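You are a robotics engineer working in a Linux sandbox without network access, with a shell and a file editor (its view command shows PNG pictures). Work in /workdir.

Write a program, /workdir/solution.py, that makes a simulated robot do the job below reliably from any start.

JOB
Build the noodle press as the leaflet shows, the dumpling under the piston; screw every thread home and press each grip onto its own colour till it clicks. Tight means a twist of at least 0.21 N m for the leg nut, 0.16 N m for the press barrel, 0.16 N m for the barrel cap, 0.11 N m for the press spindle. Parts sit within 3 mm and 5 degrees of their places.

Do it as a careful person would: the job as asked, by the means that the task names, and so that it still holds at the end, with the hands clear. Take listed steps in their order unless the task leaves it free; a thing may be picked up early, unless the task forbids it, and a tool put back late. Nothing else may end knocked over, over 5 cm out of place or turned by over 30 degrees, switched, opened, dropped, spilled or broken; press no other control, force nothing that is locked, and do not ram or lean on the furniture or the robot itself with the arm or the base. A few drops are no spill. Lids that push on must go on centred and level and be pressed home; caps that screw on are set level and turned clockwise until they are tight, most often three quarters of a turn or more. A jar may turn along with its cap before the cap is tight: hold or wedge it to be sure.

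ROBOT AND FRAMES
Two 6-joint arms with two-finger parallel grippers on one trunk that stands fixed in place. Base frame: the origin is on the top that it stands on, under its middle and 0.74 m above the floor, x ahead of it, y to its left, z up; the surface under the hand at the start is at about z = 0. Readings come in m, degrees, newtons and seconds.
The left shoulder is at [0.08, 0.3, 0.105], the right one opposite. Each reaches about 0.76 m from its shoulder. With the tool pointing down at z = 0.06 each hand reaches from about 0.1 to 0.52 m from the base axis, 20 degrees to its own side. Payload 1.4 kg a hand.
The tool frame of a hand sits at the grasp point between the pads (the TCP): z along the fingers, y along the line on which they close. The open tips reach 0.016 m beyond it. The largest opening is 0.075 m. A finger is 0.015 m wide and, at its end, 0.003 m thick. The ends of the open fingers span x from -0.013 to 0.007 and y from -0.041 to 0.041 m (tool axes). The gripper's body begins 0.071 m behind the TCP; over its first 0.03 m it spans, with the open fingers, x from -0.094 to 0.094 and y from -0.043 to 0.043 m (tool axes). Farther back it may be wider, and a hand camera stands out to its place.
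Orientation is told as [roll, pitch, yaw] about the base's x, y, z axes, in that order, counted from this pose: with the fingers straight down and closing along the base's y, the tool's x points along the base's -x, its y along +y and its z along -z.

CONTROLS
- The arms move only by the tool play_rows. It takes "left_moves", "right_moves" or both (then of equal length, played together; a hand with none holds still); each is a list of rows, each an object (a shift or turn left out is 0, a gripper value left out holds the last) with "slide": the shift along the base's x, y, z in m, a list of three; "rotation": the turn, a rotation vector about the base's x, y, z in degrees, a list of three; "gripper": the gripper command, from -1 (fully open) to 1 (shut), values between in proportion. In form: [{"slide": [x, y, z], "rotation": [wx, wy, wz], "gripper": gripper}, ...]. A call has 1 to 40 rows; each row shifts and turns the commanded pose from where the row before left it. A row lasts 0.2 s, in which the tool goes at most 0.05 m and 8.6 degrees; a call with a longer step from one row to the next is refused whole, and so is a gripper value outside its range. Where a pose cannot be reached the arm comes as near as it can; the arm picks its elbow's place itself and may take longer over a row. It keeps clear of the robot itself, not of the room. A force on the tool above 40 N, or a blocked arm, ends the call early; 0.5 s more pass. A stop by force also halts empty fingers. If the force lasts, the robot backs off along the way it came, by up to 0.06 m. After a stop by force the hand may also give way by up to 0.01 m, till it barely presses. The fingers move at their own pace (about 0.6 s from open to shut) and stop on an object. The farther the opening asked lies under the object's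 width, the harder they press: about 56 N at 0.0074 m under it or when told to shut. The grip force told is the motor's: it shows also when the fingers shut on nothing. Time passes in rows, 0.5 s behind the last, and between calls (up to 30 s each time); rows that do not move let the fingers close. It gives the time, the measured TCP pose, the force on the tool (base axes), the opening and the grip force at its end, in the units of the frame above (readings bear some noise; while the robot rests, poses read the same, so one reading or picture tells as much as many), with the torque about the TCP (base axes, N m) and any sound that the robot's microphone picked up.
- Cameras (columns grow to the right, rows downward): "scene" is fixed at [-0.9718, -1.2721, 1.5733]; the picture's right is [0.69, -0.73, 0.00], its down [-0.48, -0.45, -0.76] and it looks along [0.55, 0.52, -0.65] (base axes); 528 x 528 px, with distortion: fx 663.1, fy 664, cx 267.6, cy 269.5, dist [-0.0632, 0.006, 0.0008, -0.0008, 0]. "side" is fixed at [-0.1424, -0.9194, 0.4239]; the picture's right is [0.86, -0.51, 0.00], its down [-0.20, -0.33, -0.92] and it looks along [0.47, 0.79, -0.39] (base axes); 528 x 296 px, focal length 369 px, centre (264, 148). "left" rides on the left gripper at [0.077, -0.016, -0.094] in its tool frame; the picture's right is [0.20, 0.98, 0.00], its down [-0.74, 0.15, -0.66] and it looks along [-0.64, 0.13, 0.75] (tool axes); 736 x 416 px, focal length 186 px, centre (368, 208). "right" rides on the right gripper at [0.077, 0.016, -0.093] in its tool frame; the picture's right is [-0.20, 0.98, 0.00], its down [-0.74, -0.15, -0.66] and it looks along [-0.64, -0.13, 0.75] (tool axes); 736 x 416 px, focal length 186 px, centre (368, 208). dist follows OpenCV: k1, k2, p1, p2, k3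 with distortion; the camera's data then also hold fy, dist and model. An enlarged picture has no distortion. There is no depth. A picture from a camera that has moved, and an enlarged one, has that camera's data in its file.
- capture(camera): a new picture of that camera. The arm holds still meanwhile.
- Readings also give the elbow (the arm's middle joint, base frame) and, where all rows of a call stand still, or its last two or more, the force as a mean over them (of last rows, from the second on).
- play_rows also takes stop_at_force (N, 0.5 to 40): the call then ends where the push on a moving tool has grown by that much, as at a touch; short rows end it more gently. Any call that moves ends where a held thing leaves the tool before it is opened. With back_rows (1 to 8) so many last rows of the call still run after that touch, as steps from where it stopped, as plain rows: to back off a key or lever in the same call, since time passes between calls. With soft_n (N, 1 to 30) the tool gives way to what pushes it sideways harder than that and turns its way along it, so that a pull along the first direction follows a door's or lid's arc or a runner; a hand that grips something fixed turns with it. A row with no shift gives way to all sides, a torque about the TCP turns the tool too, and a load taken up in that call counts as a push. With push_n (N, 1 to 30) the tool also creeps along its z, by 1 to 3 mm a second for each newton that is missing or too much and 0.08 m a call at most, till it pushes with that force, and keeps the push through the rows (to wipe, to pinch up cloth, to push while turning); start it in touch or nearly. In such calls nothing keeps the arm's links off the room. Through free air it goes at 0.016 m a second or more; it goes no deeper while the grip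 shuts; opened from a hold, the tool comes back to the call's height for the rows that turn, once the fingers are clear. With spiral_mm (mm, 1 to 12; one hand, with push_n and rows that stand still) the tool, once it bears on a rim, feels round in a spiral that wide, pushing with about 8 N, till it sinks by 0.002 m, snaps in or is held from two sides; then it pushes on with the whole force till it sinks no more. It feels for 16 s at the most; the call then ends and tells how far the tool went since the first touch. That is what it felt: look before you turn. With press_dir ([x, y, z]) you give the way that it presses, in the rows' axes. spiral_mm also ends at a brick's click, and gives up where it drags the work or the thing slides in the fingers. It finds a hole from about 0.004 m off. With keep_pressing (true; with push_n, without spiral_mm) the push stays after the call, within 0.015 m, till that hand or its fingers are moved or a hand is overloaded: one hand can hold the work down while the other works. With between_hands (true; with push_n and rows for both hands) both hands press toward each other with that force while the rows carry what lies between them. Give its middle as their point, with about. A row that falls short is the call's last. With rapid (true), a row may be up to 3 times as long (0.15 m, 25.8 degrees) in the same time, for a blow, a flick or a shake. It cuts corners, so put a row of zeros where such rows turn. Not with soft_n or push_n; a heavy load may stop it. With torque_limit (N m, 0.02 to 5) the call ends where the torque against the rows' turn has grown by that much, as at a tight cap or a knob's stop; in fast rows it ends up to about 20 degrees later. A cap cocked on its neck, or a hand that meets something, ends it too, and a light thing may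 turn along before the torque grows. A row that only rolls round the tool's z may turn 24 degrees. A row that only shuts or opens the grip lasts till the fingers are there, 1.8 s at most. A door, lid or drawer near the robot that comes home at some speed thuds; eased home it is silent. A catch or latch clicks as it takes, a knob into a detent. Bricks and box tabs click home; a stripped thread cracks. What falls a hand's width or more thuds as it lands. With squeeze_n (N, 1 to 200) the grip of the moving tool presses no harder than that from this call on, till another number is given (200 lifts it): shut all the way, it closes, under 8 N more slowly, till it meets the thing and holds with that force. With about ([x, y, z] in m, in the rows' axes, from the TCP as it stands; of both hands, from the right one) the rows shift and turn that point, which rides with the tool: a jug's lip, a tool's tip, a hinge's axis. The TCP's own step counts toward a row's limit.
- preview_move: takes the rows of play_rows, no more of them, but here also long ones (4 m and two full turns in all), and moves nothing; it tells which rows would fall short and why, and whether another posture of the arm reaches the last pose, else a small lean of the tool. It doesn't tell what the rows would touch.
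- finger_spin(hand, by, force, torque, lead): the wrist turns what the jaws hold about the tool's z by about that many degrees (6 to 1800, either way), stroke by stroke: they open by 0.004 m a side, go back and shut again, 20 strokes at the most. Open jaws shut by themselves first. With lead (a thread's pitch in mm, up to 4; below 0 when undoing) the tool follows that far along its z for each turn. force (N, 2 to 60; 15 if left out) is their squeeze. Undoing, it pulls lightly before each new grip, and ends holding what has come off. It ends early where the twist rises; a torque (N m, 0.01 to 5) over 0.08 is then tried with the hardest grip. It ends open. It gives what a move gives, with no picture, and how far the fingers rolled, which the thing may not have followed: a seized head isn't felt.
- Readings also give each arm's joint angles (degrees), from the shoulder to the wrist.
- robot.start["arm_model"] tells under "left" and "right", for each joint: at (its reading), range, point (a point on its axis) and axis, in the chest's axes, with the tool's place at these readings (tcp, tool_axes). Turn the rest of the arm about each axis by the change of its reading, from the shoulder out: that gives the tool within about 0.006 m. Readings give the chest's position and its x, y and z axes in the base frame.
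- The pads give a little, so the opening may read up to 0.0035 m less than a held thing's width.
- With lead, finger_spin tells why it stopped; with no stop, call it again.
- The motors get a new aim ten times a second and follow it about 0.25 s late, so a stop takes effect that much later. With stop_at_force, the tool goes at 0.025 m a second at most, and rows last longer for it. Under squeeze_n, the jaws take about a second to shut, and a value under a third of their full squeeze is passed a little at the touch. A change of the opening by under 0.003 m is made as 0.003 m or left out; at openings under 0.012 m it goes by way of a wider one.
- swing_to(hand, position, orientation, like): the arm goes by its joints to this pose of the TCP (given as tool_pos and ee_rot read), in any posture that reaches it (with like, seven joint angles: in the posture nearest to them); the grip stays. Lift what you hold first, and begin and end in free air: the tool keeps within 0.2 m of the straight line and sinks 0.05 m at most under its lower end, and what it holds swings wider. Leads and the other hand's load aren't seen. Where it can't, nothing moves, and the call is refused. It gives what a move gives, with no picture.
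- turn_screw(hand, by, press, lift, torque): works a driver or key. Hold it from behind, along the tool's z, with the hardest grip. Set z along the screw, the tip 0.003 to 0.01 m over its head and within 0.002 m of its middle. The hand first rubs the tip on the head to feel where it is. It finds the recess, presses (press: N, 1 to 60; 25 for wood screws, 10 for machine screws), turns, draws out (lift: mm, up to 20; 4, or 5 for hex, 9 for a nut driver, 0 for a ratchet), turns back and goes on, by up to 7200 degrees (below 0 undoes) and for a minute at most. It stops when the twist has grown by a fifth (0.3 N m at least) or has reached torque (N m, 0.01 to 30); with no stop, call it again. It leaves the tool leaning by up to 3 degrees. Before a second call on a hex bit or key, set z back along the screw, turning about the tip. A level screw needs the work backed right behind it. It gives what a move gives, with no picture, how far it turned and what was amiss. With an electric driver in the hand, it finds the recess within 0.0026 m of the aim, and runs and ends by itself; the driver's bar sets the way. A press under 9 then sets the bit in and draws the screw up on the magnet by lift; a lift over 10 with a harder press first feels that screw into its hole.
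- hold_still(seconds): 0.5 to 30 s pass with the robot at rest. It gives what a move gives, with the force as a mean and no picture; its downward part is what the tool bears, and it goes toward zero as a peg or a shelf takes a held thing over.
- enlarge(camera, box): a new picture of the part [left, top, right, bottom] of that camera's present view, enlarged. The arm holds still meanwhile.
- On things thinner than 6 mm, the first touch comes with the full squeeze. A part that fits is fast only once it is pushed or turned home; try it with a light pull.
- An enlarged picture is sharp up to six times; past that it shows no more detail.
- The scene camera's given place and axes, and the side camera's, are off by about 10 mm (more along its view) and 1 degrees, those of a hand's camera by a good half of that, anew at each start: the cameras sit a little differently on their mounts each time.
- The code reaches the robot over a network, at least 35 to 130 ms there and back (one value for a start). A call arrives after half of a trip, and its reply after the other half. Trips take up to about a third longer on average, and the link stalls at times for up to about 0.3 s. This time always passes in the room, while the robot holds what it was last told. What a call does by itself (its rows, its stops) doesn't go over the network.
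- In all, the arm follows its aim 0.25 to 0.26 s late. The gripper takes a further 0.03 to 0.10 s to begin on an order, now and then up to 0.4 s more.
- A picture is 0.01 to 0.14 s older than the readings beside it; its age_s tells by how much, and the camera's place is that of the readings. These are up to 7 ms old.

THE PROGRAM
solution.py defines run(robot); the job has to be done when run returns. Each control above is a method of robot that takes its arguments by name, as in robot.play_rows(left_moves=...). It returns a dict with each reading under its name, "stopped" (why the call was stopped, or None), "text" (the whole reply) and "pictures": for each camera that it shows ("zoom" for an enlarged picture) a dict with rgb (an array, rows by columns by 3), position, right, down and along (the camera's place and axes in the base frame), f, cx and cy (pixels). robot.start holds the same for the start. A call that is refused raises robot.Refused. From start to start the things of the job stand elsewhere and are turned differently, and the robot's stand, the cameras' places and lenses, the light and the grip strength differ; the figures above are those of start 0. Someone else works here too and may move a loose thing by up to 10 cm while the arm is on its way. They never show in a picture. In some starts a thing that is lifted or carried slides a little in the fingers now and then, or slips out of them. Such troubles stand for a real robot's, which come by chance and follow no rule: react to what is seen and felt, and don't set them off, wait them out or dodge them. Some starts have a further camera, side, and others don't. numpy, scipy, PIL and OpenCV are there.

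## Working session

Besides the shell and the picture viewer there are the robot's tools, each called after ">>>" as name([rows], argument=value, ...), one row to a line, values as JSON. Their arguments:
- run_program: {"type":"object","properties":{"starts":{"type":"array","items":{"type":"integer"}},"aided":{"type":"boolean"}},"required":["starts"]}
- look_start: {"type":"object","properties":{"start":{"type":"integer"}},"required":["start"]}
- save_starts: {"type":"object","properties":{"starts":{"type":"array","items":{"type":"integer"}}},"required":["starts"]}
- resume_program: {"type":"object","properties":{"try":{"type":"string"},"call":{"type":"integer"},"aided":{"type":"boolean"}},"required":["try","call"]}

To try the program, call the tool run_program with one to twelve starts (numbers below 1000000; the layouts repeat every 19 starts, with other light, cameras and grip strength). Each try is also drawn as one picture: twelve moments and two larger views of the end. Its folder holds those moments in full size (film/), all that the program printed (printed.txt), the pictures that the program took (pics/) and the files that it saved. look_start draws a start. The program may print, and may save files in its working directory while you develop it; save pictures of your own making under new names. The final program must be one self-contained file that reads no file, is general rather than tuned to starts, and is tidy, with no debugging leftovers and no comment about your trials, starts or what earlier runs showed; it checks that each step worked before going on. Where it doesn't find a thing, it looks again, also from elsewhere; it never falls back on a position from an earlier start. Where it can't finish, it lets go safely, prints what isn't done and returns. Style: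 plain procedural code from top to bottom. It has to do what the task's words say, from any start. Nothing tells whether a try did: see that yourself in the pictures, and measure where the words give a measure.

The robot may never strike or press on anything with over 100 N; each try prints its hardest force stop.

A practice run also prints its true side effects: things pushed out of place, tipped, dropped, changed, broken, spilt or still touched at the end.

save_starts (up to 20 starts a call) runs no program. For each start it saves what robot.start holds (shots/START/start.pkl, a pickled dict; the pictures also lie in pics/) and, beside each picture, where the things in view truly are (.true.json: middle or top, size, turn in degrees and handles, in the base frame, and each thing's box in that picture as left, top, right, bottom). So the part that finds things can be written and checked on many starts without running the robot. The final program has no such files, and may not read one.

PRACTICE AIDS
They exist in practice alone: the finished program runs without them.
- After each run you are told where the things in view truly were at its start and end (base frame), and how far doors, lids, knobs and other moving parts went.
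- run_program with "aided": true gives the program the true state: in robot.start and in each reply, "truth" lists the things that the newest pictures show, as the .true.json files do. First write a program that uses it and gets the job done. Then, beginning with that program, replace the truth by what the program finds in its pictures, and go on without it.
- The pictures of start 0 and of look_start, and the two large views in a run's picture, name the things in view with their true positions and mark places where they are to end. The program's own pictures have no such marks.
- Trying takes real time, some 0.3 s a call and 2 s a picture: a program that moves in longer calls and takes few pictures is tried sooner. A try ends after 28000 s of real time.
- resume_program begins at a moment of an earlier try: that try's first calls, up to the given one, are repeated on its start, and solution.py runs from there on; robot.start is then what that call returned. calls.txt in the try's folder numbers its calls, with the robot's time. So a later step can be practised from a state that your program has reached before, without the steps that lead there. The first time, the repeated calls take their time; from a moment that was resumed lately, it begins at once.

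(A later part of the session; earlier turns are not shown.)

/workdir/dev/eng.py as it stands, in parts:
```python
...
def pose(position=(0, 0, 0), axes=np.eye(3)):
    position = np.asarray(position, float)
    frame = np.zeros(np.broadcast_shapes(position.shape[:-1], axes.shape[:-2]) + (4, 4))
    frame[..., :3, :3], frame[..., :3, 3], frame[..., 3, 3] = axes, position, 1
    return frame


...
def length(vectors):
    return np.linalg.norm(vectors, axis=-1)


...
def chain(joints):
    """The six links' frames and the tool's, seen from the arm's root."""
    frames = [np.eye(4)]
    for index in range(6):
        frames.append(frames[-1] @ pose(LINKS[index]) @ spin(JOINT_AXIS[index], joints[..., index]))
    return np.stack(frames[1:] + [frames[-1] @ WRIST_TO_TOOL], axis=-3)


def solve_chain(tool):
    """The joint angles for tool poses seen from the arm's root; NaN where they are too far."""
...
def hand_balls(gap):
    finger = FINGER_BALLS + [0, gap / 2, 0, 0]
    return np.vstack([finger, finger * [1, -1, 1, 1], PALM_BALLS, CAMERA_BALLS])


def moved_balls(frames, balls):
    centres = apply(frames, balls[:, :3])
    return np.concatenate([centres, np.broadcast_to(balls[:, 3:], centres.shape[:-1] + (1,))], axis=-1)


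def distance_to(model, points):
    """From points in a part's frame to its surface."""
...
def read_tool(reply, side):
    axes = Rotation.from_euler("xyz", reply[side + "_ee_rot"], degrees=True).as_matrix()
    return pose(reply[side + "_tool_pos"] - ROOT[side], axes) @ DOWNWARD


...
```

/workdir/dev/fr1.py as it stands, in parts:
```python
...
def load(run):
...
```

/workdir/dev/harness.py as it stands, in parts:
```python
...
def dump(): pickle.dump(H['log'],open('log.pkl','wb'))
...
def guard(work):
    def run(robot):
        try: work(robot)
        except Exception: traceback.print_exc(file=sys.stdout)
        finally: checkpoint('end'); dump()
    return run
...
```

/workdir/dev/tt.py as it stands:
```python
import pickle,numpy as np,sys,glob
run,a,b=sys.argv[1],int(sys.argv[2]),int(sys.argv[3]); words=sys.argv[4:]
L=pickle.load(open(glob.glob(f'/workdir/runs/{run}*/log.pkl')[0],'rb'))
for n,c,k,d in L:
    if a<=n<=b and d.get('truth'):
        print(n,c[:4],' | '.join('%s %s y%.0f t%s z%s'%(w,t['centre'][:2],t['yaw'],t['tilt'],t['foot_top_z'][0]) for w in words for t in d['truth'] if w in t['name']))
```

```bash
cd /workdir/dev && grep -n '"mount"\|"pole"' ../src/*.py | head; sed -i "s/        res\[g+'P'\]=.*/&\n        res[g+'M']=(distance_to(SHAPES['mount'],h[:,:3]-ROOT[side]*[1,1,0])-h[:,3]).min()/" gd2.py && python gd2.py | grep body | cut -c1-110 | awk '!s[$1 $4 $5 $6]++'; cat ../src/p3_belief.py
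```

```text
../src/p2_shapes.py:131:    "pole": shape("dark", 0, turned([(47, 0), (47, 90), (22, 110), (22, 380), (80, 420), (80, 600)])),
../src/p2_shapes.py:132:    "mount": shape("dark", 2, block(39, 103, 0, 10)),
../src/p6_finding.py:456:    add_part("pole", pose(-ROOT["left"]), FIXED, "left root")
050 226 l [ 79 -54  71 -75 -45 -22] {'cam0': 32, 'wr0': 33, 'camM': 34, 'palm0': 58} the arm would meet the ro
061 300 r [  8 -38  59 -44  35  43] {'cam0': 0, 'wr0': 53, 'camM': 55, 'palm0': 56} the arm would meet the rob
061 313 r [ 16 -34  56 -46  27  35] {'cam0': 1, 'cam1': 58, 'wr0': 68, 'camM': 69} the arm would meet the robo
063 260 l [ 93 -40  69 -81 -54  -8] {'camM': 28, 'cam0': 30, 'wr0': 51, 'wr1': 76} the arm would meet the robo
065 1282 r [ 41 -60  71 -68  17   9] {'cam0': 8, 'wr0': 25, 'camM': 40, 'palm0': 51} the arm would meet the ro
065 1296 r [ 41 -59  71 -68  17   9] {'cam0': 6, 'wr0': 25, 'camM': 38, 'palm0': 51} the arm would meet the ro
065 1297 r [ 40 -60  71 -68  17  10] {'cam0': 6, 'wr0': 25, 'camM': 38, 'palm0': 51} the arm would meet the ro
065 1391 r [ 42 -69  75 -77  15   1] {'wr0': 18, 'cam0': 27, 'camM': 38, 'palm0': 44} the arm would meet the r
065 1459 r [ 30 -55  75 -87  37  14] {'wr0': 33, 'camM': 36, 'cam0': 49, 'palm0': 58} the arm would meet the r
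065 1461 r [  0 -42  69 -67  51  17] {'cam0': 6, 'camM': 32, 'wr0': 33, 'palm0': 59} the arm would meet the ro
074 396 l [-38 -41  63 -32  25  65] {'palm0': 5, 'cam0': 16, 'fing0': 17, 'wr0': 20} the arm would meet the ro
074 447 l [ 76 -44  67 -74 -39 -28] {'camM': 33, 'cam0': 45, 'wr0': 50, 'palm0': 75} the arm would meet the ro
074 448 l [ 81 -39  65 -70 -44 -37] {'camM': 33, 'cam0': 53, 'wr0': 55, 'fingM': 76} the arm would meet the ro
074 496 l [ 84 -47  72 -83 -38 -21] {'camM': 24, 'wr0': 40, 'cam0': 52, 'palm0': 65} the arm would meet the ro


# ---------------------------------------------------------------- what is believed

SLOTS = 36
DRIFT = np.array([0.45 * MM] * 3 + [0.1 * DEG] * 3)
FIXED = np.full(6, 1e-6)
belief = {"value": {}, "parent": {}, "slot": {}, "cover": np.zeros((6 * SLOTS, 6 * SLOTS))}
parts = {}
arms = {side: {} for side in SIDES}


def spread(sideways, upward, tilt, yaw):
    """Standard deviations of a pose along and about its own axes, given in mm and degrees."""
    return np.array([sideways * MM, sideways * MM, upward * MM, tilt * DEG, tilt * DEG, yaw * DEG])


def slot(name):
    first = 6 * belief["slot"].setdefault(name, len(belief["slot"]))
    return slice(first, first + 6)


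def believe(name, value, deviations, parent=None):
    """Sets a pose, or six numbers, afresh."""
    belief["value"][name], belief["parent"][name] = value, parent
    cover, own = belief["cover"], slot(name)
    cover[own, :] = cover[:, own] = 0
    cover[own, own] = np.diag(np.square(deviations))


def doubt(name, deviations, at=np.eye(4)):
    """Allows for a part having moved by about so much along and about the axes of a frame that is given in its own."""
    belief["cover"][slot(name), slot(name)] += adjoint(at) @ np.diag(np.square(deviations)) @ adjoint(at).T


def loosen(name, deviations):
    """The same along the axes of what holds the part: in a hand it swings about the pads, on the table about its middle."""
    holder, frame = belief["parent"][name], inverse(belief["value"][name])
    doubt(name, deviations, frame @ pose(PAD) if holder in SIDES else pose(parts[name]["middle"] * (holder is None), frame[:3, :3]))


def turn_round(name):
    """Swaps the two ends of a part, or of the spindle's bar."""
    span = 70.4 * MM if kind_of(name) == "leg" else 2 * parts[name]["middle"][2]
    flip = spin(2, np.pi) if name == "spindle" else raised(span) @ DOWNWARD
    change = np.eye(6 * SLOTS)
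    change[slot(name), slot(name)] = adjoint(inverse(flip))
    belief["value"][name], belief["cover"] = belief["value"][name] @ flip, change @ belief["cover"] @ change.T


def doubt_arm(side):
    """Forgets an arm's calibration, but for its joints' offsets as a first guess."""
    unknown = {
        "root": (pose(ROOT[side]), spread(8, 6, 0.6, 1)),
        "offsets": (belief["value"].get(side + " offsets", np.zeros(6)) * [0, 0, 0, 1, 1, 0], np.array([1, 1, 1.5, 3, 3, 3]) * DEG),
        "sag": (np.array([0, 0.05, 0.05, 0.4, 0.4, 0]) * DEG, np.array([0, 0.06, 0.08, 0.3, 0.3, 0.3]) * DEG),
        "play": (np.zeros(6), np.array([0.05, 0.1, 0.1, 0.1, 0.1, 0.1]) * DEG),
        "drift": (np.eye(4), DRIFT),
        "camera": (camera_mount(side), spread(4, 4, 0.5, 0.5)),
    }
    for key, (value, deviations) in unknown.items():
        believe(f"{side} {key}", value, deviations, side if key == "camera" else None)


def note_joints(side, joints):
    """The part of the arm's error that no model explains is renewed as the arm moves."""
    arm, own = arms[side], slot(side + " drift")
    step = joints - arm.get("joints", joints)
    kept = np.exp(-length(step) / 0.7)
    belief["value"][side + " drift"] = nudge(kept * twist_of(belief["value"][side + " drift"]))
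    belief["cover"][own, :] *= kept
    belief["cover"][:, own] *= kept
    doubt(side + " drift", DRIFT * np.sqrt(1 - kept**2))
    arm["joints"], arm["slack"] = joints, np.clip(arm.get("slack", 0) + step / (0.15 * DEG), -1, 1)


def error_terms(side, joints):
    torques = gravity_torques(joints)
    loaded = np.where([0, 1, 1, 1, 1, 0], np.tanh(torques / 0.05), arms[side]["slack"])
    return {"offsets": np.ones(6), "sag": torques, "play": loaded}


def joint_errors(side, joints):
    return sum(belief["value"][f"{side} {key}"] * term for key, term in error_terms(side, joints).items())


def true_chain(side, joints):
    """Where the links and the tool truly are when the joints read so."""
    frames = belief["value"][side + " root"] @ chain(joints + joint_errors(side, joints))
    frames[..., 6, :, :] = frames[..., 6, :, :] @ belief["value"][side + " drift"]
    return frames


def joints_for(side, tool, roughly=False):
    """The joint readings at which the tool is truly at these poses."""
    value = belief["value"]
    joints = solve_chain(inverse(value[side + " root"]) @ tool @ inverse(value[side + " drift"]))
    errors = value[side + " offsets"] if roughly else joint_errors(side, joints - value[side + " offsets"])
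    return np.where(joints[..., :1] * np.sign(ROOT[side][1]) < 140 * DEG, joints - errors, np.nan)


def where(name):
    """The pose of a part, a camera or (by its side) a tool in the world, whose z is 0 on the table."""
    if name is None:
        return np.eye(4)
    if name in SIDES:
        return true_chain(name, arms[name]["joints"])[6]
    return where(belief["parent"][name]) @ belief["value"][name]


def sensitivity(name):
    """How that pose moves in the world with each number of the belief."""
    result = np.zeros((6, 6 * SLOTS))
    if name in SIDES:
        joints = arms[name]["joints"]
        frames = true_chain(name, joints)
        axes = np.array([adjoint(frame)[:, 3 + axis] for frame, axis in zip(frames, JOINT_AXIS)]).T
        for key, term in error_terms(name, joints).items():
            result[:, slot(f"{name} {key}")] = axes * term
        result[:, slot(name + " root")] = adjoint(belief["value"][name + " root"])
        result[:, slot(name + " drift")] = adjoint(frames[6])
    elif name is not None:
        result = sensitivity(belief["parent"][name])
        result[:, slot(name)] = adjoint(where(name))
    return result


def relative_sensitivity(name, reference):
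    return adjoint(inverse(where(name))) @ (sensitivity(name) - sensitivity(reference))


def deviations_of(name, reference=None):
    rows = relative_sensitivity(name, reference)
    return np.sqrt(np.abs(np.diag(rows @ belief["cover"] @ rows.T)))


def absorb(rows, root, found, left_over):
    """Takes in that a pose, whose spread was root @ root.T, is at root @ found with a spread left over."""
    gain = np.linalg.solve(root, rows @ belief["cover"]).T
    belief["cover"] -= gain @ (np.eye(len(found)) - left_over) @ gain.T
    change = gain @ found
    for name, value in belief["value"].items():
        belief["value"][name] = value + change[slot(name)] if value.ndim == 1 else value @ nudge(change[slot(name)])


def constrain(name, reference, wanted, deviations, at=np.eye(4)):
    """Takes in that a part has this pose in the reference's frame, give or take deviations at a frame of the part."""
    rows = adjoint(inverse(at)) @ relative_sensitivity(name, reference)
    root = np.linalg.cholesky(rows @ belief["cover"] @ rows.T + np.diag(np.square(deviations)))
    miss = twist_of(inverse(where(name) @ at) @ where(reference) @ wanted @ at)
    absorb(rows, root, np.linalg.solve(root, miss), np.zeros((6, 6)))


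def attach(name, parent):
    """From now on the part moves with this parent."""
    change = np.eye(6 * SLOTS)
    change[slot(name)] = relative_sensitivity(name, parent)
    belief["value"][name], belief["parent"][name] = inverse(where(parent)) @ where(name), parent
    belief["cover"] = change @ belief["cover"] @ change.T


def kind_of(name):
    return name.rstrip(" 123")


def add_part(name, frame, deviations, parent=None):
    parts[name] = SHAPES[kind_of(name)]
    believe(name, frame, deviations, parent)


def middle_of(name):
    return apply(where(name), parts[name]["middle"])


def arm_balls(side, joints, gap, links=(0, 1, 2, 3)):
    frames = true_chain(side, joints)
    balls = [moved_balls(frames[..., 6, :, :], hand_balls(gap))]
    return np.concatenate(balls + [moved_balls(frames[..., link, :, :], ARM_BALLS[link]) for link in links], axis=-2)
```

```bash
cd /workdir/dev && cat > gd3.py <<'E'
from gd2 import *
import collections
def alld(side,gap,q):
    fr=pose(ROOT[side])@chain(q); hb=moved_balls(fr[6],hand_balls(gap)); res={}
    nf=2*len(FINGER_BALLS); groups={'fing':hb[:nf],'palm':hb[nf:nf+len(PALM_BALLS)],'cam':hb[nf+len(PALM_BALLS):],'wr':moved_balls(fr[3],ARM_BALLS[3])}
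    for g,h in groups.items():
        for link in (0,1):
            b=moved_balls(fr[link],ARM_BALLS[link]); res[g+str(link)]=(length(h[:,None,:3]-b[:,:3])-h[:,3:]-b[:,3]).min()/MM
        res[g+'P']=(distance_to(SHAPES['pole'],h[:,:3])-h[:,3]).min()/MM
        res[g+'M']=(distance_to(SHAPES['mount'],h[:,:3]-ROOT[side]*[1,1,0])-h[:,3]).min()/MM
    return res
if __name__=='__main__':
  Free=[];Bd=[]
  out,ql=pickle.load(open('/workdir/runs/031_start0/prev.pkl','rb'))
  for gap,pole,qs,text in out:
    if 'every' in text: Free+=[alld('right',gap,q) for q in qs[-3:]]; continue
    k=int(re.search(r'\(row (\d+)',text).group(1))-1
    if k>3: Bd.append(alld('right',gap,(qs[k]+qs[k-1])/2)); Free.append(alld('right',gap,qs[k-1]))
  for f in sorted(glob.glob('/workdir/runs/0[4-7]*/log.pkl')):
    try: L=pickle.load(open(f,'rb'))
    except Exception: continue
    for n,c,k,d in L:
        if c=='play_rows':
            side='left' if 'left_moves' in k else 'right'; q=solve_chain(read_tool(d,side))
            if q[2]>35*DEG or 'body' in d['text']: (Bd if 'body' in d['text'] else Free).append(alld(side,d[side+'_finger_gap'],q))
  pickle.dump((Free,Bd),open('/tmp/guard.pkl','wb'))
  print(len(Free),len(Bd))
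  for k in Free[0]: print(k,'free',np.percentile([f[k] for f in Free],[0,.3,1,3]).round(),'bd',np.percentile([f[k] for f in Bd],[0,10,30,50]).round())
E
python gd3.py
```

```text
3027 484
fing0 free [-14.  -7.  -3.   0.] bd [-12.  -2.   4.  33.]
fing1 free [17. 26. 30. 38.] bd [16. 36. 52. 73.]
fingP free [-13. -13. -11.  -9.] bd [-13.  -7.  51. 118.]
fingM free [-1.  5. 15. 26.] bd [ 1. 31. 47. 64.]
palm0 free [-12.  -6.  -2.   7.] bd [-10.   4.  22.  42.]
palm1 free [14. 23. 28. 38.] bd [13. 38. 47. 67.]
palmP free [-36. -34. -27. -15.] bd [-35. -13.  47. 123.]
palmM free [21. 33. 49. 60.] bd [ 19.  76. 101. 119.]
cam0 free [-40. -32. -19.  -3.] bd [-40.   1.  28.  47.]
cam1 free [-44. -33. -25. -15.] bd [-44. -16.   4.  49.]
camP free [-19. -18. -16.  -5.] bd [-19.  17. 105. 175.]
camM free [ 3. 19. 30. 43.] bd [ 24.  96. 133. 150.]
wr0 free [-9.  9. 17. 29.] bd [16. 44. 68. 89.]
wr1 free [18. 33. 38. 44.] bd [31. 49. 64. 78.]
wrP free [-42. -41. -39. -31.] bd [-42. -30.  41. 118.]
wrM free [ 49.  74.  83. 100.] bd [ 60. 129. 159. 180.]
```

```bash
cd /workdir && python dev/tt.py 074 440 470 "press leg" | cut -c1-200 | head -20; grep -E "^\[(449|459|46.)\]" runs/074*/matches.txt | cut -c1-150; cat src/p4_sight.py
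```

```text
440 play press leg [0.22, 0.027] y-153 t0 z0.014 | press leg [0.26, 0.375] y13 t41 z0.038 | press leg [0.478, -0.213] y-95 t0 z0.006
441 play press leg [0.22, 0.027] y-153 t0 z0.014 | press leg [0.219, 0.51] y29 t1 z0.017 | press leg [0.478, -0.213] y-95 t0 z0.006
442 enla press leg [0.22, 0.027] y-153 t0 z0.014 | press leg [0.219, 0.51] y29 t1 z0.018 | press leg [0.478, -0.213] y-95 t0 z0.006
443 play press leg [0.22, 0.027] y-153 t0 z0.014 | press leg [0.22, 0.514] y29 t1 z0.003 | press leg [0.478, -0.213] y-95 t0 z0.006
444 play press leg [0.22, 0.027] y-153 t0 z0.014 | press leg [0.222, 0.515] y29 t1 z0.0 | press leg [0.478, -0.213] y-95 t0 z0.006
445 play press leg [0.22, 0.027] y-153 t0 z0.014 | press leg [0.222, 0.517] y29 t1 z0.0 | press leg [0.478, -0.213] y-95 t0 z0.006
446 play press leg [0.22, 0.027] y-153 t0 z0.014 | press leg [0.223, 0.517] y29 t0 z0.0 | press leg [0.478, -0.213] y-95 t0 z0.006
447 play press leg [0.22, 0.027] y-153 t0 z0.014 | press leg [0.222, 0.517] y28 t1 z0.0 | press leg [0.478, -0.213] y-95 t0 z0.006
448 play press leg [0.22, 0.027] y-153 t0 z0.014 | press leg [0.223, 0.516] y28 t0 z0.0 | press leg [0.478, -0.213] y-95 t0 z0.006
449 enla press leg [0.22, 0.027] y-153 t0 z0.014 | press leg [0.223, 0.516] y28 t0 z0.0 | press leg [0.478, -0.213] y-95 t0 z0.006
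450 play press leg [0.22, 0.027] y-153 t0 z0.014 | press leg [0.223, 0.516] y28 t0 z0.0 | press leg [0.478, -0.213] y-95 t0 z0.006
451 play press leg [0.22, 0.027] y-153 t0 z0.014 | press leg [0.198, 0.557] y31 t90 z0.0 | press leg [0.478, -0.213] y-95 t0 z0.006
452 play press leg [0.22, 0.027] y-153 t0 z0.014 | press leg [0.198, 0.557] y31 t90 z0.0 | press leg [0.478, -0.213] y-95 t0 z0.006
453 play press leg [0.22, 0.027] y-153 t0 z0.014 | press leg [0.198, 0.557] y31 t90 z0.0 | press leg [0.478, -0.213] y-95 t0 z0.006
454 play press leg [0.22, 0.027] y-153 t0 z0.014 | press leg [0.198, 0.557] y31 t90 z0.0 | press leg [0.478, -0.213] y-95 t0 z0.006
455 play press leg [0.22, 0.027] y-153 t0 z0.014 | press leg [0.198, 0.557] y31 t90 z0.0 | press leg [0.478, -0.213] y-95 t0 z0.006
456 play press leg [0.22, 0.027] y-153 t0 z0.014 | press leg [0.198, 0.557] y31 t90 z0.0 | press leg [0.478, -0.213] y-95 t0 z0.006
457 play press leg [0.22, 0.027] y-153 t0 z0.014 | press leg [0.198, 0.557] y31 t90 z0.0 | press leg [0.478, -0.213] y-95 t0 z0.006
458 play press leg [0.22, 0.027] y-153 t0 z0.014 | press leg [0.198, 0.557] y31 t90 z0.0 | press leg [0.478, -0.213] y-95 t0 z0.006
459 play press leg [0.22, 0.027] y-153 t0 z0.014 | press leg [0.198, 0.557] y31 t90 z0.0 | press leg [0.478, -0.213] y-95 t0 z0.006
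[449] leg 2 0.95 barrel 0.86
[463] plate 0.92 leg 2 0.15 barrel 0.86 leaflet 1.00
[464] leg 2 0.10 barrel 0.85
[466] plate 0.93 base 0.82 barrel 0.88


# ---------------------------------------------------------------- fitting parts to pictures

EDGE_WAYS = 8


def hues(rgb):
    """For each pixel: how much redder than green, greener than blue and how bright it is."""
    red, green, blue = np.moveaxis(np.log(cv2.GaussianBlur(rgb, (0, 0), 0.8).astype(np.float32) + 6), -1, 0)
    return np.dstack([red - green, green - blue, (red + green + blue) / 3])


def colour_masks(rgb, table):
    warm, yellow, bright = np.moveaxis(hues(rgb) - table, -1, 0)
    red, green = (warm > 0.35) & (yellow < 0.08), warm < -0.3
    brown = (warm > 0.3) & (yellow < 1.3 * warm) & ~red
    brass = (yellow > 0.4) & ~brown & ~green
    strong = red | green | brown | brass
    dark = (bright < -0.7) & (yellow < 0) & ~strong
    return {"red": red, "green": green, "brown": brown, "brass": brass, "dark": dark, "warm": red | brown | brass,
            "pale": ((yellow < -0.08) | dark | (bright > 0.3)) & ~strong, "shiny": red | brown | brass | (bright < -1.2)}


def edge_maps(edges, angle):
    """For each direction, the distance from every pixel to an edge that runs so."""
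    running_so = [edges & (np.cos(2 * (angle - way)) > 0.7) for way in np.arange(EDGE_WAYS) * np.pi / EDGE_WAYS]
    return np.minimum([cv2.distanceTransform((~one).astype(np.uint8), cv2.DIST_L2, 3) for one in running_so], 99)


def prepare(side, shot):
    """A picture with its colours and edges."""
    image = cv2.GaussianBlur(np.log(shot["rgb"].astype(np.float32) + 25), (0, 0), 0.8)
    dx, dy = (cv2.Sobel(image, cv2.CV_32F, *order, scale=1 / 8) for order in ((1, 0), (0, 1)))
    xx, xy, yy = ((a * b).mean(axis=2) for a, b in ((dx, dx), (dx, dy), (dy, dy)))
    strength, angle = np.sqrt(xx + yy), 0.5 * np.arctan2(2 * xy, xx - yy)
    faint = max(0.012, 2.5 * np.median(strength))
    gradient = [(1000 * strength * f(angle)).astype(np.int16) for f in (np.cos, np.sin)]
    edges = cv2.Canny(*gradient, 1000 * faint, 1500 * faint, L2gradient=True) > 0
    return {"side": side, "rgb": shot["rgb"], "image": image, "faint": faint, "edges": edges, "angle": angle,
            "distances": edge_maps(edges, angle), "masks": colour_masks(shot["rgb"], arms[side]["table"]),
            "f": shot["f"], "centre": np.array([shot["cx"], shot["cy"]]) - 0.5, "size": np.array(image.shape[1::-1])}


def pixels_of(picture, seen):
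    """Where points given in the camera's frame show."""
    return picture["f"] * seen[..., :2] / np.maximum(seen[..., 2:], 1e-3) + picture["centre"]


def inside(picture, pixels, border=3):
    return ((pixels > border) & (pixels < picture["size"] - 1 - border)).all(axis=-1)


def hidden_by_robot(side, eye, points):
    hidden = np.zeros(len(points), bool)
    for arm in SIDES:
        balls = arm_balls(arm, arms[arm]["joints"], arms[arm]["gap"])[2 * len(FINGER_BALLS):]
        hidden |= behind_balls(balls[length(balls[:, :3] - eye) > balls[:, 3] + 0.03], eye, points)
        for mirror in (1, -1):
            into = pose([0, -arms[arm]["gap"] / 2, 0]) @ np.diag([1, mirror, 1, 1]) @ inverse(where(arm))
            start = apply(into, eye)
            hidden |= behind_solid(FINGER, start, apply(into, points) - start, 0.995, 1.0 * MM)
    return hidden


def hidden_by_parts(eye, points, skip=()):
    hidden = np.zeros(len(points), bool)
    for name, model in parts.items():
        frame = where(name)
        ball = np.r_[apply(frame, model["middle"]), model["radius"]]
        behind = behind_balls(ball[None], eye, eye + 9 * (points - eye)) & ~hidden
        if name not in skip and behind.any():
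            hidden[behind] = behind_part(model, apply(inverse(frame), eye), apply(inverse(frame), points[behind]))
    return hidden


def soft_edges(samples, pixels):
    """Of the dumpling's edges only its outline and its flat ends show."""
    sides = ConvexHull(pixels).equations
    outermost = (pixels @ sides[:, :2].T + sides[:, 2]).max(axis=1) > -0.005 * np.ptp(pixels, axis=0).max()
    return outermost | (np.abs(samples[:, 2] - 18 * MM) > 17.9 * MM)


def squashed(name, samples):
    """The dumpling's edge samples as the fingers flatten it, if they hold it."""
    if belief["parent"][name] not in SIDES:
        return samples
    closing = belief["value"][name][1, :3]
    lost = 1 - min((arms[belief["parent"][name]]["gap"] + MM) / 0.042, 1)
    return samples - lost * np.outer((samples[:, :3] - parts[name]["middle"]) @ closing, np.r_[closing, 0, 0, 0])


def visible_edges(name, picture):
    frame, camera = where(name), where(picture["side"] + " camera")
    samples, numbers = outline(parts[name], apply(inverse(frame), camera[:3, 3]))
    points = apply(frame, samples[:, :3])
    pixels = pixels_of(picture, apply(inverse(camera), points))
    shown = inside(picture, pixels)
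    if name == "dumpling" and shown.any():
        shown &= soft_edges(samples, pixels)
        samples = squashed(name, samples)
    if shown.any():
        shown[shown] = ~(hidden_by_robot(picture["side"], camera[:3, 3], apply(frame, samples[shown, :3]))
                         | hidden_by_parts(camera[:3, 3], points[shown]))
    return samples[shown], np.unique(numbers[shown], return_inverse=True)[1]


def project_edges(picture, frame, samples):
    """The samples' pixels, normals, spacing, pixels a metre, and how they move along the normals with the pose."""
    seen, steps = apply(frame, samples[:, :3]), samples[:, 3:] @ frame[:3, :3].T
    slants, scale = seen[:, :2] / seen[:, 2:], picture["f"] / seen[:, 2]
    steps = (steps[:, :2] - slants * steps[:, 2:]) * scale[:, None]
    spacing = length(steps) + 1e-9
    normals = np.c_[-steps[:, 1], steps[:, 0]] / spacing[:, None]
    pushes = (np.c_[normals, -(normals * slants).sum(axis=1)] * scale[:, None]) @ frame[:3, :3]
    return pixels_of(picture, seen), normals, spacing, scale, np.c_[pushes, np.cross(samples[:, :3], pushes)]


def spots_of(picture, pixels):
    spots = np.clip(np.round(pixels).astype(int), 0, picture["size"] - 1)
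    return spots[..., 1], spots[..., 0]


def colour_distances(picture, colour):
    """How far each pixel lies off that colour; pale things mirror the room, so any colour may be theirs."""
    if colour == "pale":
        return np.zeros(picture["size"][::-1], np.float32)
    mask = picture["masks"][{"green": "green", "dark": "pale", "brass": "shiny"}.get(colour, "warm")]
    return np.clip(cv2.distanceTransform((~mask).astype(np.uint8), cv2.DIST_L2, 3) - 2, 0, 99)


def edge_distances(picture, pixels, normals, off_colour):
    ways = np.round(np.arctan2(normals[:, 1], normals[:, 0]) * EDGE_WAYS / np.pi).astype(int) % EDGE_WAYS
    spots = spots_of(picture, pixels)
    return np.where(inside(picture, pixels, 0), picture["distances"][(ways, *spots)] + off_colour[spots], 99)


def nearest_edges(picture, pixels, normals, width):
    """The offset along each normal to the likeliest edge, and that edge's strength."""
    offsets = np.arange(-int(2.5 * width) - 3, int(2.5 * width) + 4)
    profiles = 0
    for aside in (-1.2, 0, 1.2):
        spots = (pixels + aside * normals[:, ::-1] * [1, -1])[:, None] + offsets[:, None] * normals[:, None]
        profiles = profiles + cv2.remap(picture["image"], spots.astype(np.float32), None, cv2.INTER_LINEAR,
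                                        borderMode=cv2.BORDER_REPLICATE) / 3
    slopes = np.sqrt((((profiles[:, 2:] - profiles[:, :-2]) / 2) ** 2).mean(axis=2))
    before, peak, after = slopes[:, :-2], slopes[:, 1:-1], slopes[:, 2:]
    real = (peak >= before) & (peak > after) & (peak > 0.7 * picture["faint"])
    scores = real * np.minimum(peak, 0.08) ** 0.7 * np.exp(-0.5 * (offsets[2:-2] / width) ** 2)
    best = np.arange(len(pixels)), scores.argmax(axis=1)
    shift = 0.5 * (before - after)[best] / np.minimum((before - 2 * peak + after)[best], -1e-9)
    return offsets[2:-2][best[1]] + np.clip(shift, -0.5, 0.5), (peak * real)[best]


def search_edges(picture, frame, samples, root, off_colour):
    """The pose, as a multiple of its spread, that lays most samples on edges."""
    samples = samples[::1 + len(samples) // 160]
    _, normals, spacing, scale, moves = project_edges(picture, frame, samples)
    weights = np.minimum(spacing, 6) / np.minimum(spacing, 6).sum()
    finest = max(1.0, 0.15 * MM * scale.mean())
    best, width = np.zeros(6), 1.5 * np.eye(6)
    for _ in range(12):
        reach = np.sqrt(weights @ length(moves @ root @ width) ** 2)
        if reach < finest:
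            break
        tries = best + np.vstack([np.zeros(6), chance.normal(size=(500, 6))]) @ width.T
        pixels = pixels_of(picture, apply(frame @ nudge(tries @ root.T), samples[:, :3]))
        near = max(finest, reach / 6)
        scores = 1 / (1 + (edge_distances(picture, pixels, normals, off_colour) / near) ** 2) @ weights
        scores -= 0.5 * (off_colour[spots_of(picture, pixels)] > near) @ weights + 0.004 * length(tries) ** 2
        elite = tries[np.argsort(-scores)[:20]]
        best = elite[0]
        width = np.linalg.cholesky(0.7 * np.cov(elite.T) + 0.08 * width @ width.T)
    return best


def fit(name, picture):
    """Fits a part's edges to the picture within its present doubt; None where too little of it shows."""
    camera = picture["side"] + " camera"
    samples, numbers = visible_edges(name, picture)
    if len(samples) < 20:
        return None
    frame, rows = inverse(where(camera)) @ where(name), relative_sensitivity(name, camera)
    if np.minimum(project_edges(picture, frame, samples)[2], 6).sum() < 50:
        return None
    blur = (0.4 if name == "dumpling" else 0.05) * MM + 0.1 * length(frame[:3, 3]) / picture["f"]
    floor = np.repeat([blur, blur / parts[name]["radius"]], 3)
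    depth = np.r_[inverse(frame)[:3, 3] - parts[name]["middle"], 0, 0, 0] * 0.25 * MM / parts[name]["girth"]
    root = np.linalg.cholesky(rows @ belief["cover"] @ rows.T + np.diag(floor**2) + np.outer(depth, depth))
    off_colour = colour_distances(picture, parts[name]["colour"])
    found = np.r_[search_edges(picture, frame, samples, root, off_colour), np.zeros(numbers.max() + 1)]
    for width in (3.0, 2.2, 1.7, 1.3, 1.3):
        pixels, normals, spacing, scale, moves = project_edges(picture, frame @ nudge(root @ found[:6]), samples)
        near = max(1.0, 0.17 * MM * scale.mean())
        offsets, strengths = nearest_edges(picture, pixels, normals, width * near)
        strengths *= off_colour[spots_of(picture, pixels + offsets[:, None] * normals)] < near
        biases = np.eye(numbers.max() + 1)[numbers] * (0.15 * MM * scale + 0.1)[:, None]
        misses = offsets - biases @ found[6:]
        shown = np.minimum(spacing, 6) * inside(picture, pixels)
        weights = shown / 6 * np.minimum(strengths / 0.05, 1) / (1 + (misses / (0.5 * width * near)) ** 2) ** 2
        design = np.c_[moves @ root, biases]
        weighted = design.T * weights / (0.6 * near) ** 2
        cover = np.linalg.inv(weighted @ design + np.eye(len(found)))
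        found = cover @ weighted @ (misses + design @ found)
    match = shown @ ((strengths > picture["faint"]) & (np.abs(offsets) < 1.2 * near)) / (shown.sum() + 1e-9)
    return {"match": match, "surprise": length(found[:6]), "extent": shown.sum(), "change": root @ found[:6],
            "update": (rows, root, found[:6], cover[:6, :6])}


def best_fit(name, picture, tries=3):
    return max(filter(None, (fit(name, picture) for _ in range(tries))), key=lambda result: result["match"], default=None)


def fit_loosely(name, picture, deviations, turns=(np.eye(4),) * 3):
    """A fit that allows for the part, or the whole press, having shifted; "start" tells the belief that it needs."""
    value, cover, results = belief["value"][name], belief["cover"], []
    for turned_so in turns:
        belief["value"][name], belief["cover"] = turned_so @ value, cover.copy()
        loosen(name, deviations)
        if name in rig["done"] and parts[name]["radius"] > 0.03:
            loosen("base", spread(2.5, 0, 0, 1))
        result = fit(name, picture)
        results += [result | {"start": (belief["value"][name], belief["cover"])}] if result else []
    belief["value"][name], belief["cover"] = value, cover
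    return max(results, key=lambda result: result["match"], default=None)


def shifts_of(name):
    """How a part may have moved unseen on what holds it, each with the match under which that is suspected."""
    holder, angles = belief["parent"][name], np.linspace(-36, 36, 6) * DEG
    shifts = [(0.6, spread(2, 2, 2, 2) if holder else spread(3, 0.3, 0.3, 1.5))]
    if holder in SIDES:
        slid = np.array([4 * MM, 0.5 * MM, 4 * MM, 1 * DEG, 6 * DEG, 1 * DEG])
        shifts.append((0.8, slid, pose(PAD) @ spin(1, angles) @ pose(-PAD)))
    if holder == "cap":
        shifts.append((0.5, spread(0.5, 0.5, 0.5, 6), spin(2, 1.3 * angles)))
    return shifts


def track(name, picture):
    """Corrects the belief by one part in one picture and tells how well it matched; None if it doesn't show."""
    unsure = deviations_of(name, picture["side"] + " camera")[:3].max() > 2 * MM
    result = best_fit(name, picture, 4 if unsure else 1)
    if result is None:
        return None
    for suspect, *shift in shifts_of(name):
        if (result["match"] < suspect or result["surprise"] > 4.5) and result["extent"] > 150:
            loose = fit_loosely(name, picture, *shift)
            needed = result["match"] + (0.12 if result["surprise"] < 4.5 else -0.03)
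            if loose and loose["match"] > max(needed, 0.5) and loose["extent"] > 0.7 * result["extent"]:
                result, (belief["value"][name], belief["cover"]) = loose, loose["start"]
    if result["match"] > (0.4 if result["extent"] > 200 else 0.6) and result["surprise"] < 5.5:
        absorb(*result["update"])
    if name == "base":
        rig["base astray"] = result["match"] < 0.2 and result["extent"] > 300
    return result["match"]


def track_all(picture, first=()):
    """Tracks the named parts, then the others from the largest in the picture down."""
    eye = where(picture["side"] + " camera")[:3, 3]
    others = [name for name in parts if parts[name]["edges"] and name not in first]
    others.sort(key=lambda name: (name in ("leaflet", "rack"), length(middle_of(name) - eye) / parts[name]["radius"]))
    return {name: track(name, picture) for name in [*first, *others]}
```

```bash
cd /workdir && cat src/p9_screwing.py; sed -n '/^def wake/,$p' src/p6_finding.py; grep -n "play(\|slide_to(" src/p6_finding.py
```

```text
# ---------------------------------------------------------------- screwing

THREADS = {  # the pitch in mm, and the grasps for turning
    "nut": (1.25, [((0, 0), (12,), 27, (0,), 0, 0)]),
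    "barrel": (2, [((0, 0), (36,), 55, (0,), 0, 0)]),
    "cap": (2, [((0, 0), (3,), 62, (0,), 0, 0)]),
    "spindle": (4, [((x, 0), (55.5,), 16.5, (0, 180), tilt, abs(tilt) / 45 + abs(x) / 40)
                    for x in (0, -17, 17) for tilt in (-42, -32, -22, -12, 0, 12, 22, 32, 42)]),
}
TIGHT = 0.5  # N m: more than any of the threads needs, by more than the joints' friction adds to the reading
STROKE_STEP = 5 * DEG
NIP = 3 * DEG


def pitch_of(name):
    """How far the part sinks as it is turned by one radian."""
    return THREADS[kind_of(name)][0] * MM / (2 * np.pi)


def sweeps_of(free):
    """How far clockwise a stroke can go from each step of a full turn, given at which steps the hand is free."""
    sweeps, count = np.zeros(free.shape), free.shape[-1]
    for index in range(2 * count - 1, -1, -1):
        sweeps[..., index % count] = free[..., index % count] * (sweeps[..., (index + 1) % count] + STROKE_STEP)
    return sweeps - STROKE_STEP


def joints_round(side, name, grasps):
    return joints_for(side, where(name) @ spin(2, -np.arange(0, 2 * np.pi, STROKE_STEP)) @ grasps[..., None, :, :])


def free_sweeps(side, name, grasp, gap):
    joints = joints_round(side, name, grasp)
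    return sweeps_of((joint_room(joints) > 4 * DEG) & (clearance(side, joints, gap, skip=[name, OTHER[side]]) > 0))


def plan_stroke(side, name):
    """The grasp, in the part's frame, from which the hand can turn the part farthest."""
    grasps, widths, dislikes = grasps_of(THREADS[kind_of(name)][1])
    starts = slice(1 if parts[name]["repeats"] else None)
    if name == "spindle":
        balls = moved_balls(grasps, np.vstack([hand_balls(widths[0] + more) for more in (5 * MM, OPENING)]))
        rooms = distance_to(parts[name], balls[..., :3].reshape(-1, 3)).reshape(len(grasps), -1) - balls[..., 3]
        dislikes = dislikes + 9 * (rooms.min(axis=1) < 0.4 * MM)
    bounds = sweeps_of(joint_room(joints_round(side, name, grasps)) > 4 * DEG)[:, starts].max(axis=1) - 0.3 * dislikes
    best = {"worth": -np.inf}
    for number in np.argsort(-bounds)[:12]:
        if bounds[number] > best["worth"]:
            sweeps = free_sweeps(side, name, grasps[number], open_gap(widths[number]))[starts]
            plan = {"grasp": spin(2, -sweeps.argmax() * STROKE_STEP) @ grasps[number], "width": widths[number],
                    "sweep": sweeps.max(), "worth": sweeps.max() - 0.3 * dislikes[number]}
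            best = max(best, plan, key=lambda one: one["worth"])
    return best


def wind(side, name, angle, pace, lead=0.0, **options):
    """Turns the part on clockwise, the motors being ahead by the lead; tells how far it went and what stopped it."""
    frame, tool, joints = where(name), where(side), arms[side]["joints"]
    angles = lead + np.linspace(0, angle, 3 + int(abs(angle) / STROKE_STEP))[1:]
    tools = frame @ raised(-angles * pitch_of(name)) @ spin(2, -angles) @ inverse(frame) @ tool
    stopped = play(side, joints_for(side, tools), pace, **options)
    rough = (joints - arms[side]["joints"])[[0, 5]].sum()
    done = rough - heading(spin(2, rough) @ where(side) @ inverse(tool))
    if belief["parent"][name] != side:
        belief["value"][name] = belief["value"][name] @ raised(-done * pitch_of(name)) @ spin(2, -done)
        doubt(name, spread(0.05, 0.3, 0.1, 4))
    return done, stopped


def swing_back(side, name, plan):
    """Opens the hand and takes it to the stroke's start: round the part if that way is free."""
    here, gap, start = inverse(where(name)) @ where(side), open_gap(plan["width"]), where(name) @ plan["grasp"]
    angle = heading(plan["grasp"] @ inverse(here)) % (2 * np.pi)
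    angle -= 2 * np.pi * (angle > 300 * DEG)
    shares = np.linspace(0, 1, 3 + int(abs(angle) / STROKE_STEP))[1:]
    joints = joints_for(side, where(name) @ spin(2, shares * angle) @ between(here, spin(2, -angle) @ plan["grasp"], shares))
    smooth = np.abs(np.diff(joints, axis=0)).max() < 25 * DEG
    if smooth and length(apply(here, PAD) - apply(plan["grasp"], PAD)) < 0.03 and clearance(side, joints, gap)[len(joints) // 8:].min() > -0.5 * MM:
        stopped = play(side, joints, 2.4, gap=gap, squeeze_n=200)
    else:
        set_gap(side, max(gap, arms[side]["gap"]), squeeze_n=200)
        get_clear(side)
        set_gap(side, gap)
        stopped = not come_to(side, start)
    if stopped:
        raise Trouble("the hand could not get round it")
    miss = miss_of(side, start)
    if abs(miss[2]) > 1.5 * MM or length(miss[:2]) > 3 * MM:
        settle(side, start, 1.5 * MM)


def twist_on(side, name):
    """The torque with which the hand turns the part clockwise about its own axis."""
    return (arms[side]["torque"] + np.cross((where(side) - where(name))[:3, 3], arms[side]["force"]))[2]


def tighten(side, name, sweep, twist=TIGHT):
    """Turns the seated part on in small steps, with the hardest grip; tells whether the twist was reached."""
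    set_gap(side, 0, squeeze_n=200)
    lead = 0.0
    for _ in range(min(round(sweep / NIP), 20)):
        done, stopped = wind(side, name, NIP, 0.3, lead)
        lead += NIP - done
        if stopped or twist_on(side, name) > twist:
            return not stopped
    return False


def note_coaxial(name, holder, seat):
    """Takes in that the part is on its seat's axis, at whatever height and turn."""
    here = inverse(where(holder) @ seat) @ where(name)
    constrain(name, holder, seat @ raised(here[2, 3]) @ spin(2, heading(here)), spread(0.3, 100, 0.5, 100))


def height_in_thread(side, name, holder, seat):
    """Looks at the part and tells how far it is above its seat."""
    confirm(side, name)
    miss = miss_of(name, where(holder) @ seat)
    if length(miss[:2]) > 2.5 * MM or lean(inverse(where(holder) @ seat) @ where(name)) > 4 * DEG:
        raise Trouble("it does not sit in its thread")
    note_coaxial(name, holder, seat)
    return miss[2]


def screw_home(side, name, holder, seat):
    """Turns a part that sits in its thread, stroke by stroke, till it is seated and tight."""
    if plan_stroke(OTHER[side], name)["worth"] > 1.3 * max(plan_stroke(side, name)["worth"], 0) + 15 * DEG:
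        withdraw(side)
        side = OTHER[side]
    park(OTHER[side])
    travel_left = ENTRIES[kind_of(name)][1] * MM / pitch_of(name) + 4 * np.pi
    stopped = None
    for stroke in range(60):
        if stroke % 2 == 0 or stopped or name == "spindle":
            height = height_in_thread(side, name, holder, seat)
        plan = plan_stroke(side, name)
        if plan["worth"] < 5 * DEG or travel_left < 0:
            break
        swing_back(side, name, plan)
        if stopped and height < 2.5 * MM:
            if tighten(side, name, plan["sweep"]):
                withdraw(side)
                return
            stopped, travel_left = None, travel_left - np.pi
            continue
        squeeze = np.clip(0.54 / plan["width"], 9, 20)
        done, stopped = wind(side, name, plan["sweep"], 2.4, gap=0, squeeze_n=squeeze, torque_limit=0.13)
        travel_left -= max(done, np.pi / 2)
        if stopped:
            set_gap(side, open_gap(plan["width"]), squeeze_n=200)
    raise Trouble("it did not come tight")
def wake(robot):
    """Takes the first readings and lifts both hands above everything that stands on the table."""
    rig.update({"robot": robot, "floor": 0.1, "unrest": 0.0, "done": [], "mat": np.zeros((0, 3)),
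                "misses": {}, "last seen": {}, "taken from": {}, "base astray": False})
    for side in SIDES:
        doubt_arm(side)
    note_reading(robot.start)
    add_part("pole", pose(-ROOT["left"]), FIXED, "left root")
    for number, side in enumerate(SIDES, 1):
        add_part(f"mount {number}", raised(-ROOT[side][2]), FIXED, side + " root")
    for side in SIDES:
        start_afresh(side)
        swing = arms[side]["joints"][0] / DEG * (-1 if side == "left" else 1)
        play(side, joint_line(arms[side]["joints"], posture(side, swing, 0.3, 0.2, 15, 0))[1:])


def take_stock():
    """Calibrates both arms and finds every part."""
    side = find_base()
    calibrate(side)
    calibrate(OTHER[side])
    place_leaflet()
    explore(LOOSE_PARTS + ("spindle",), middle_of("base") + [0.05, 0, 0], 0.45, 40)
    rig["floor"] = 0.0
462:        play(side, joint_line(arms[side]["joints"], posture(side, swing, 0.3, 0.2, 15, 0))[1:])
```

```bash
cd /workdir && grep -c "force on the tool passed\|was blocked" runs/0{6,7}*/trace.txt | tr '\n' ' '; grep -B2 -A1 "force on the tool passed\|was blocked" runs/06[6-9]*/trace.txt runs/07[0-3]*/trace.txt | cut -c1-190 | head -40; grep -h -o "stopped in row [0-9]* ([a-z]* hand): [a-z ]*" runs/0{5,6,7}*/trace.txt | sed 's/.*): //' | sort | uniq -c
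```

```text
runs/060_start1/trace.txt:0 runs/061_start2/trace.txt:0 runs/062_start1/trace.txt:0 runs/063_start1/trace.txt:1 runs/064_start2/trace.txt:0 runs/065_start2/trace.txt:2 runs/066_start3/trace.txt:0 runs/067_start4/trace.txt:0 runs/068_start5/trace.txt:0 runs/069_start5/trace.txt:0 runs/073_start1/trace.txt:0 runs/074_start6/trace.txt:11       2 the arm was blocked
      1 the arm was blocked 
     11 the force on the tool passed its limit at 
     15 the held thing left the tool
     23 the torque grew by the amount asked
```

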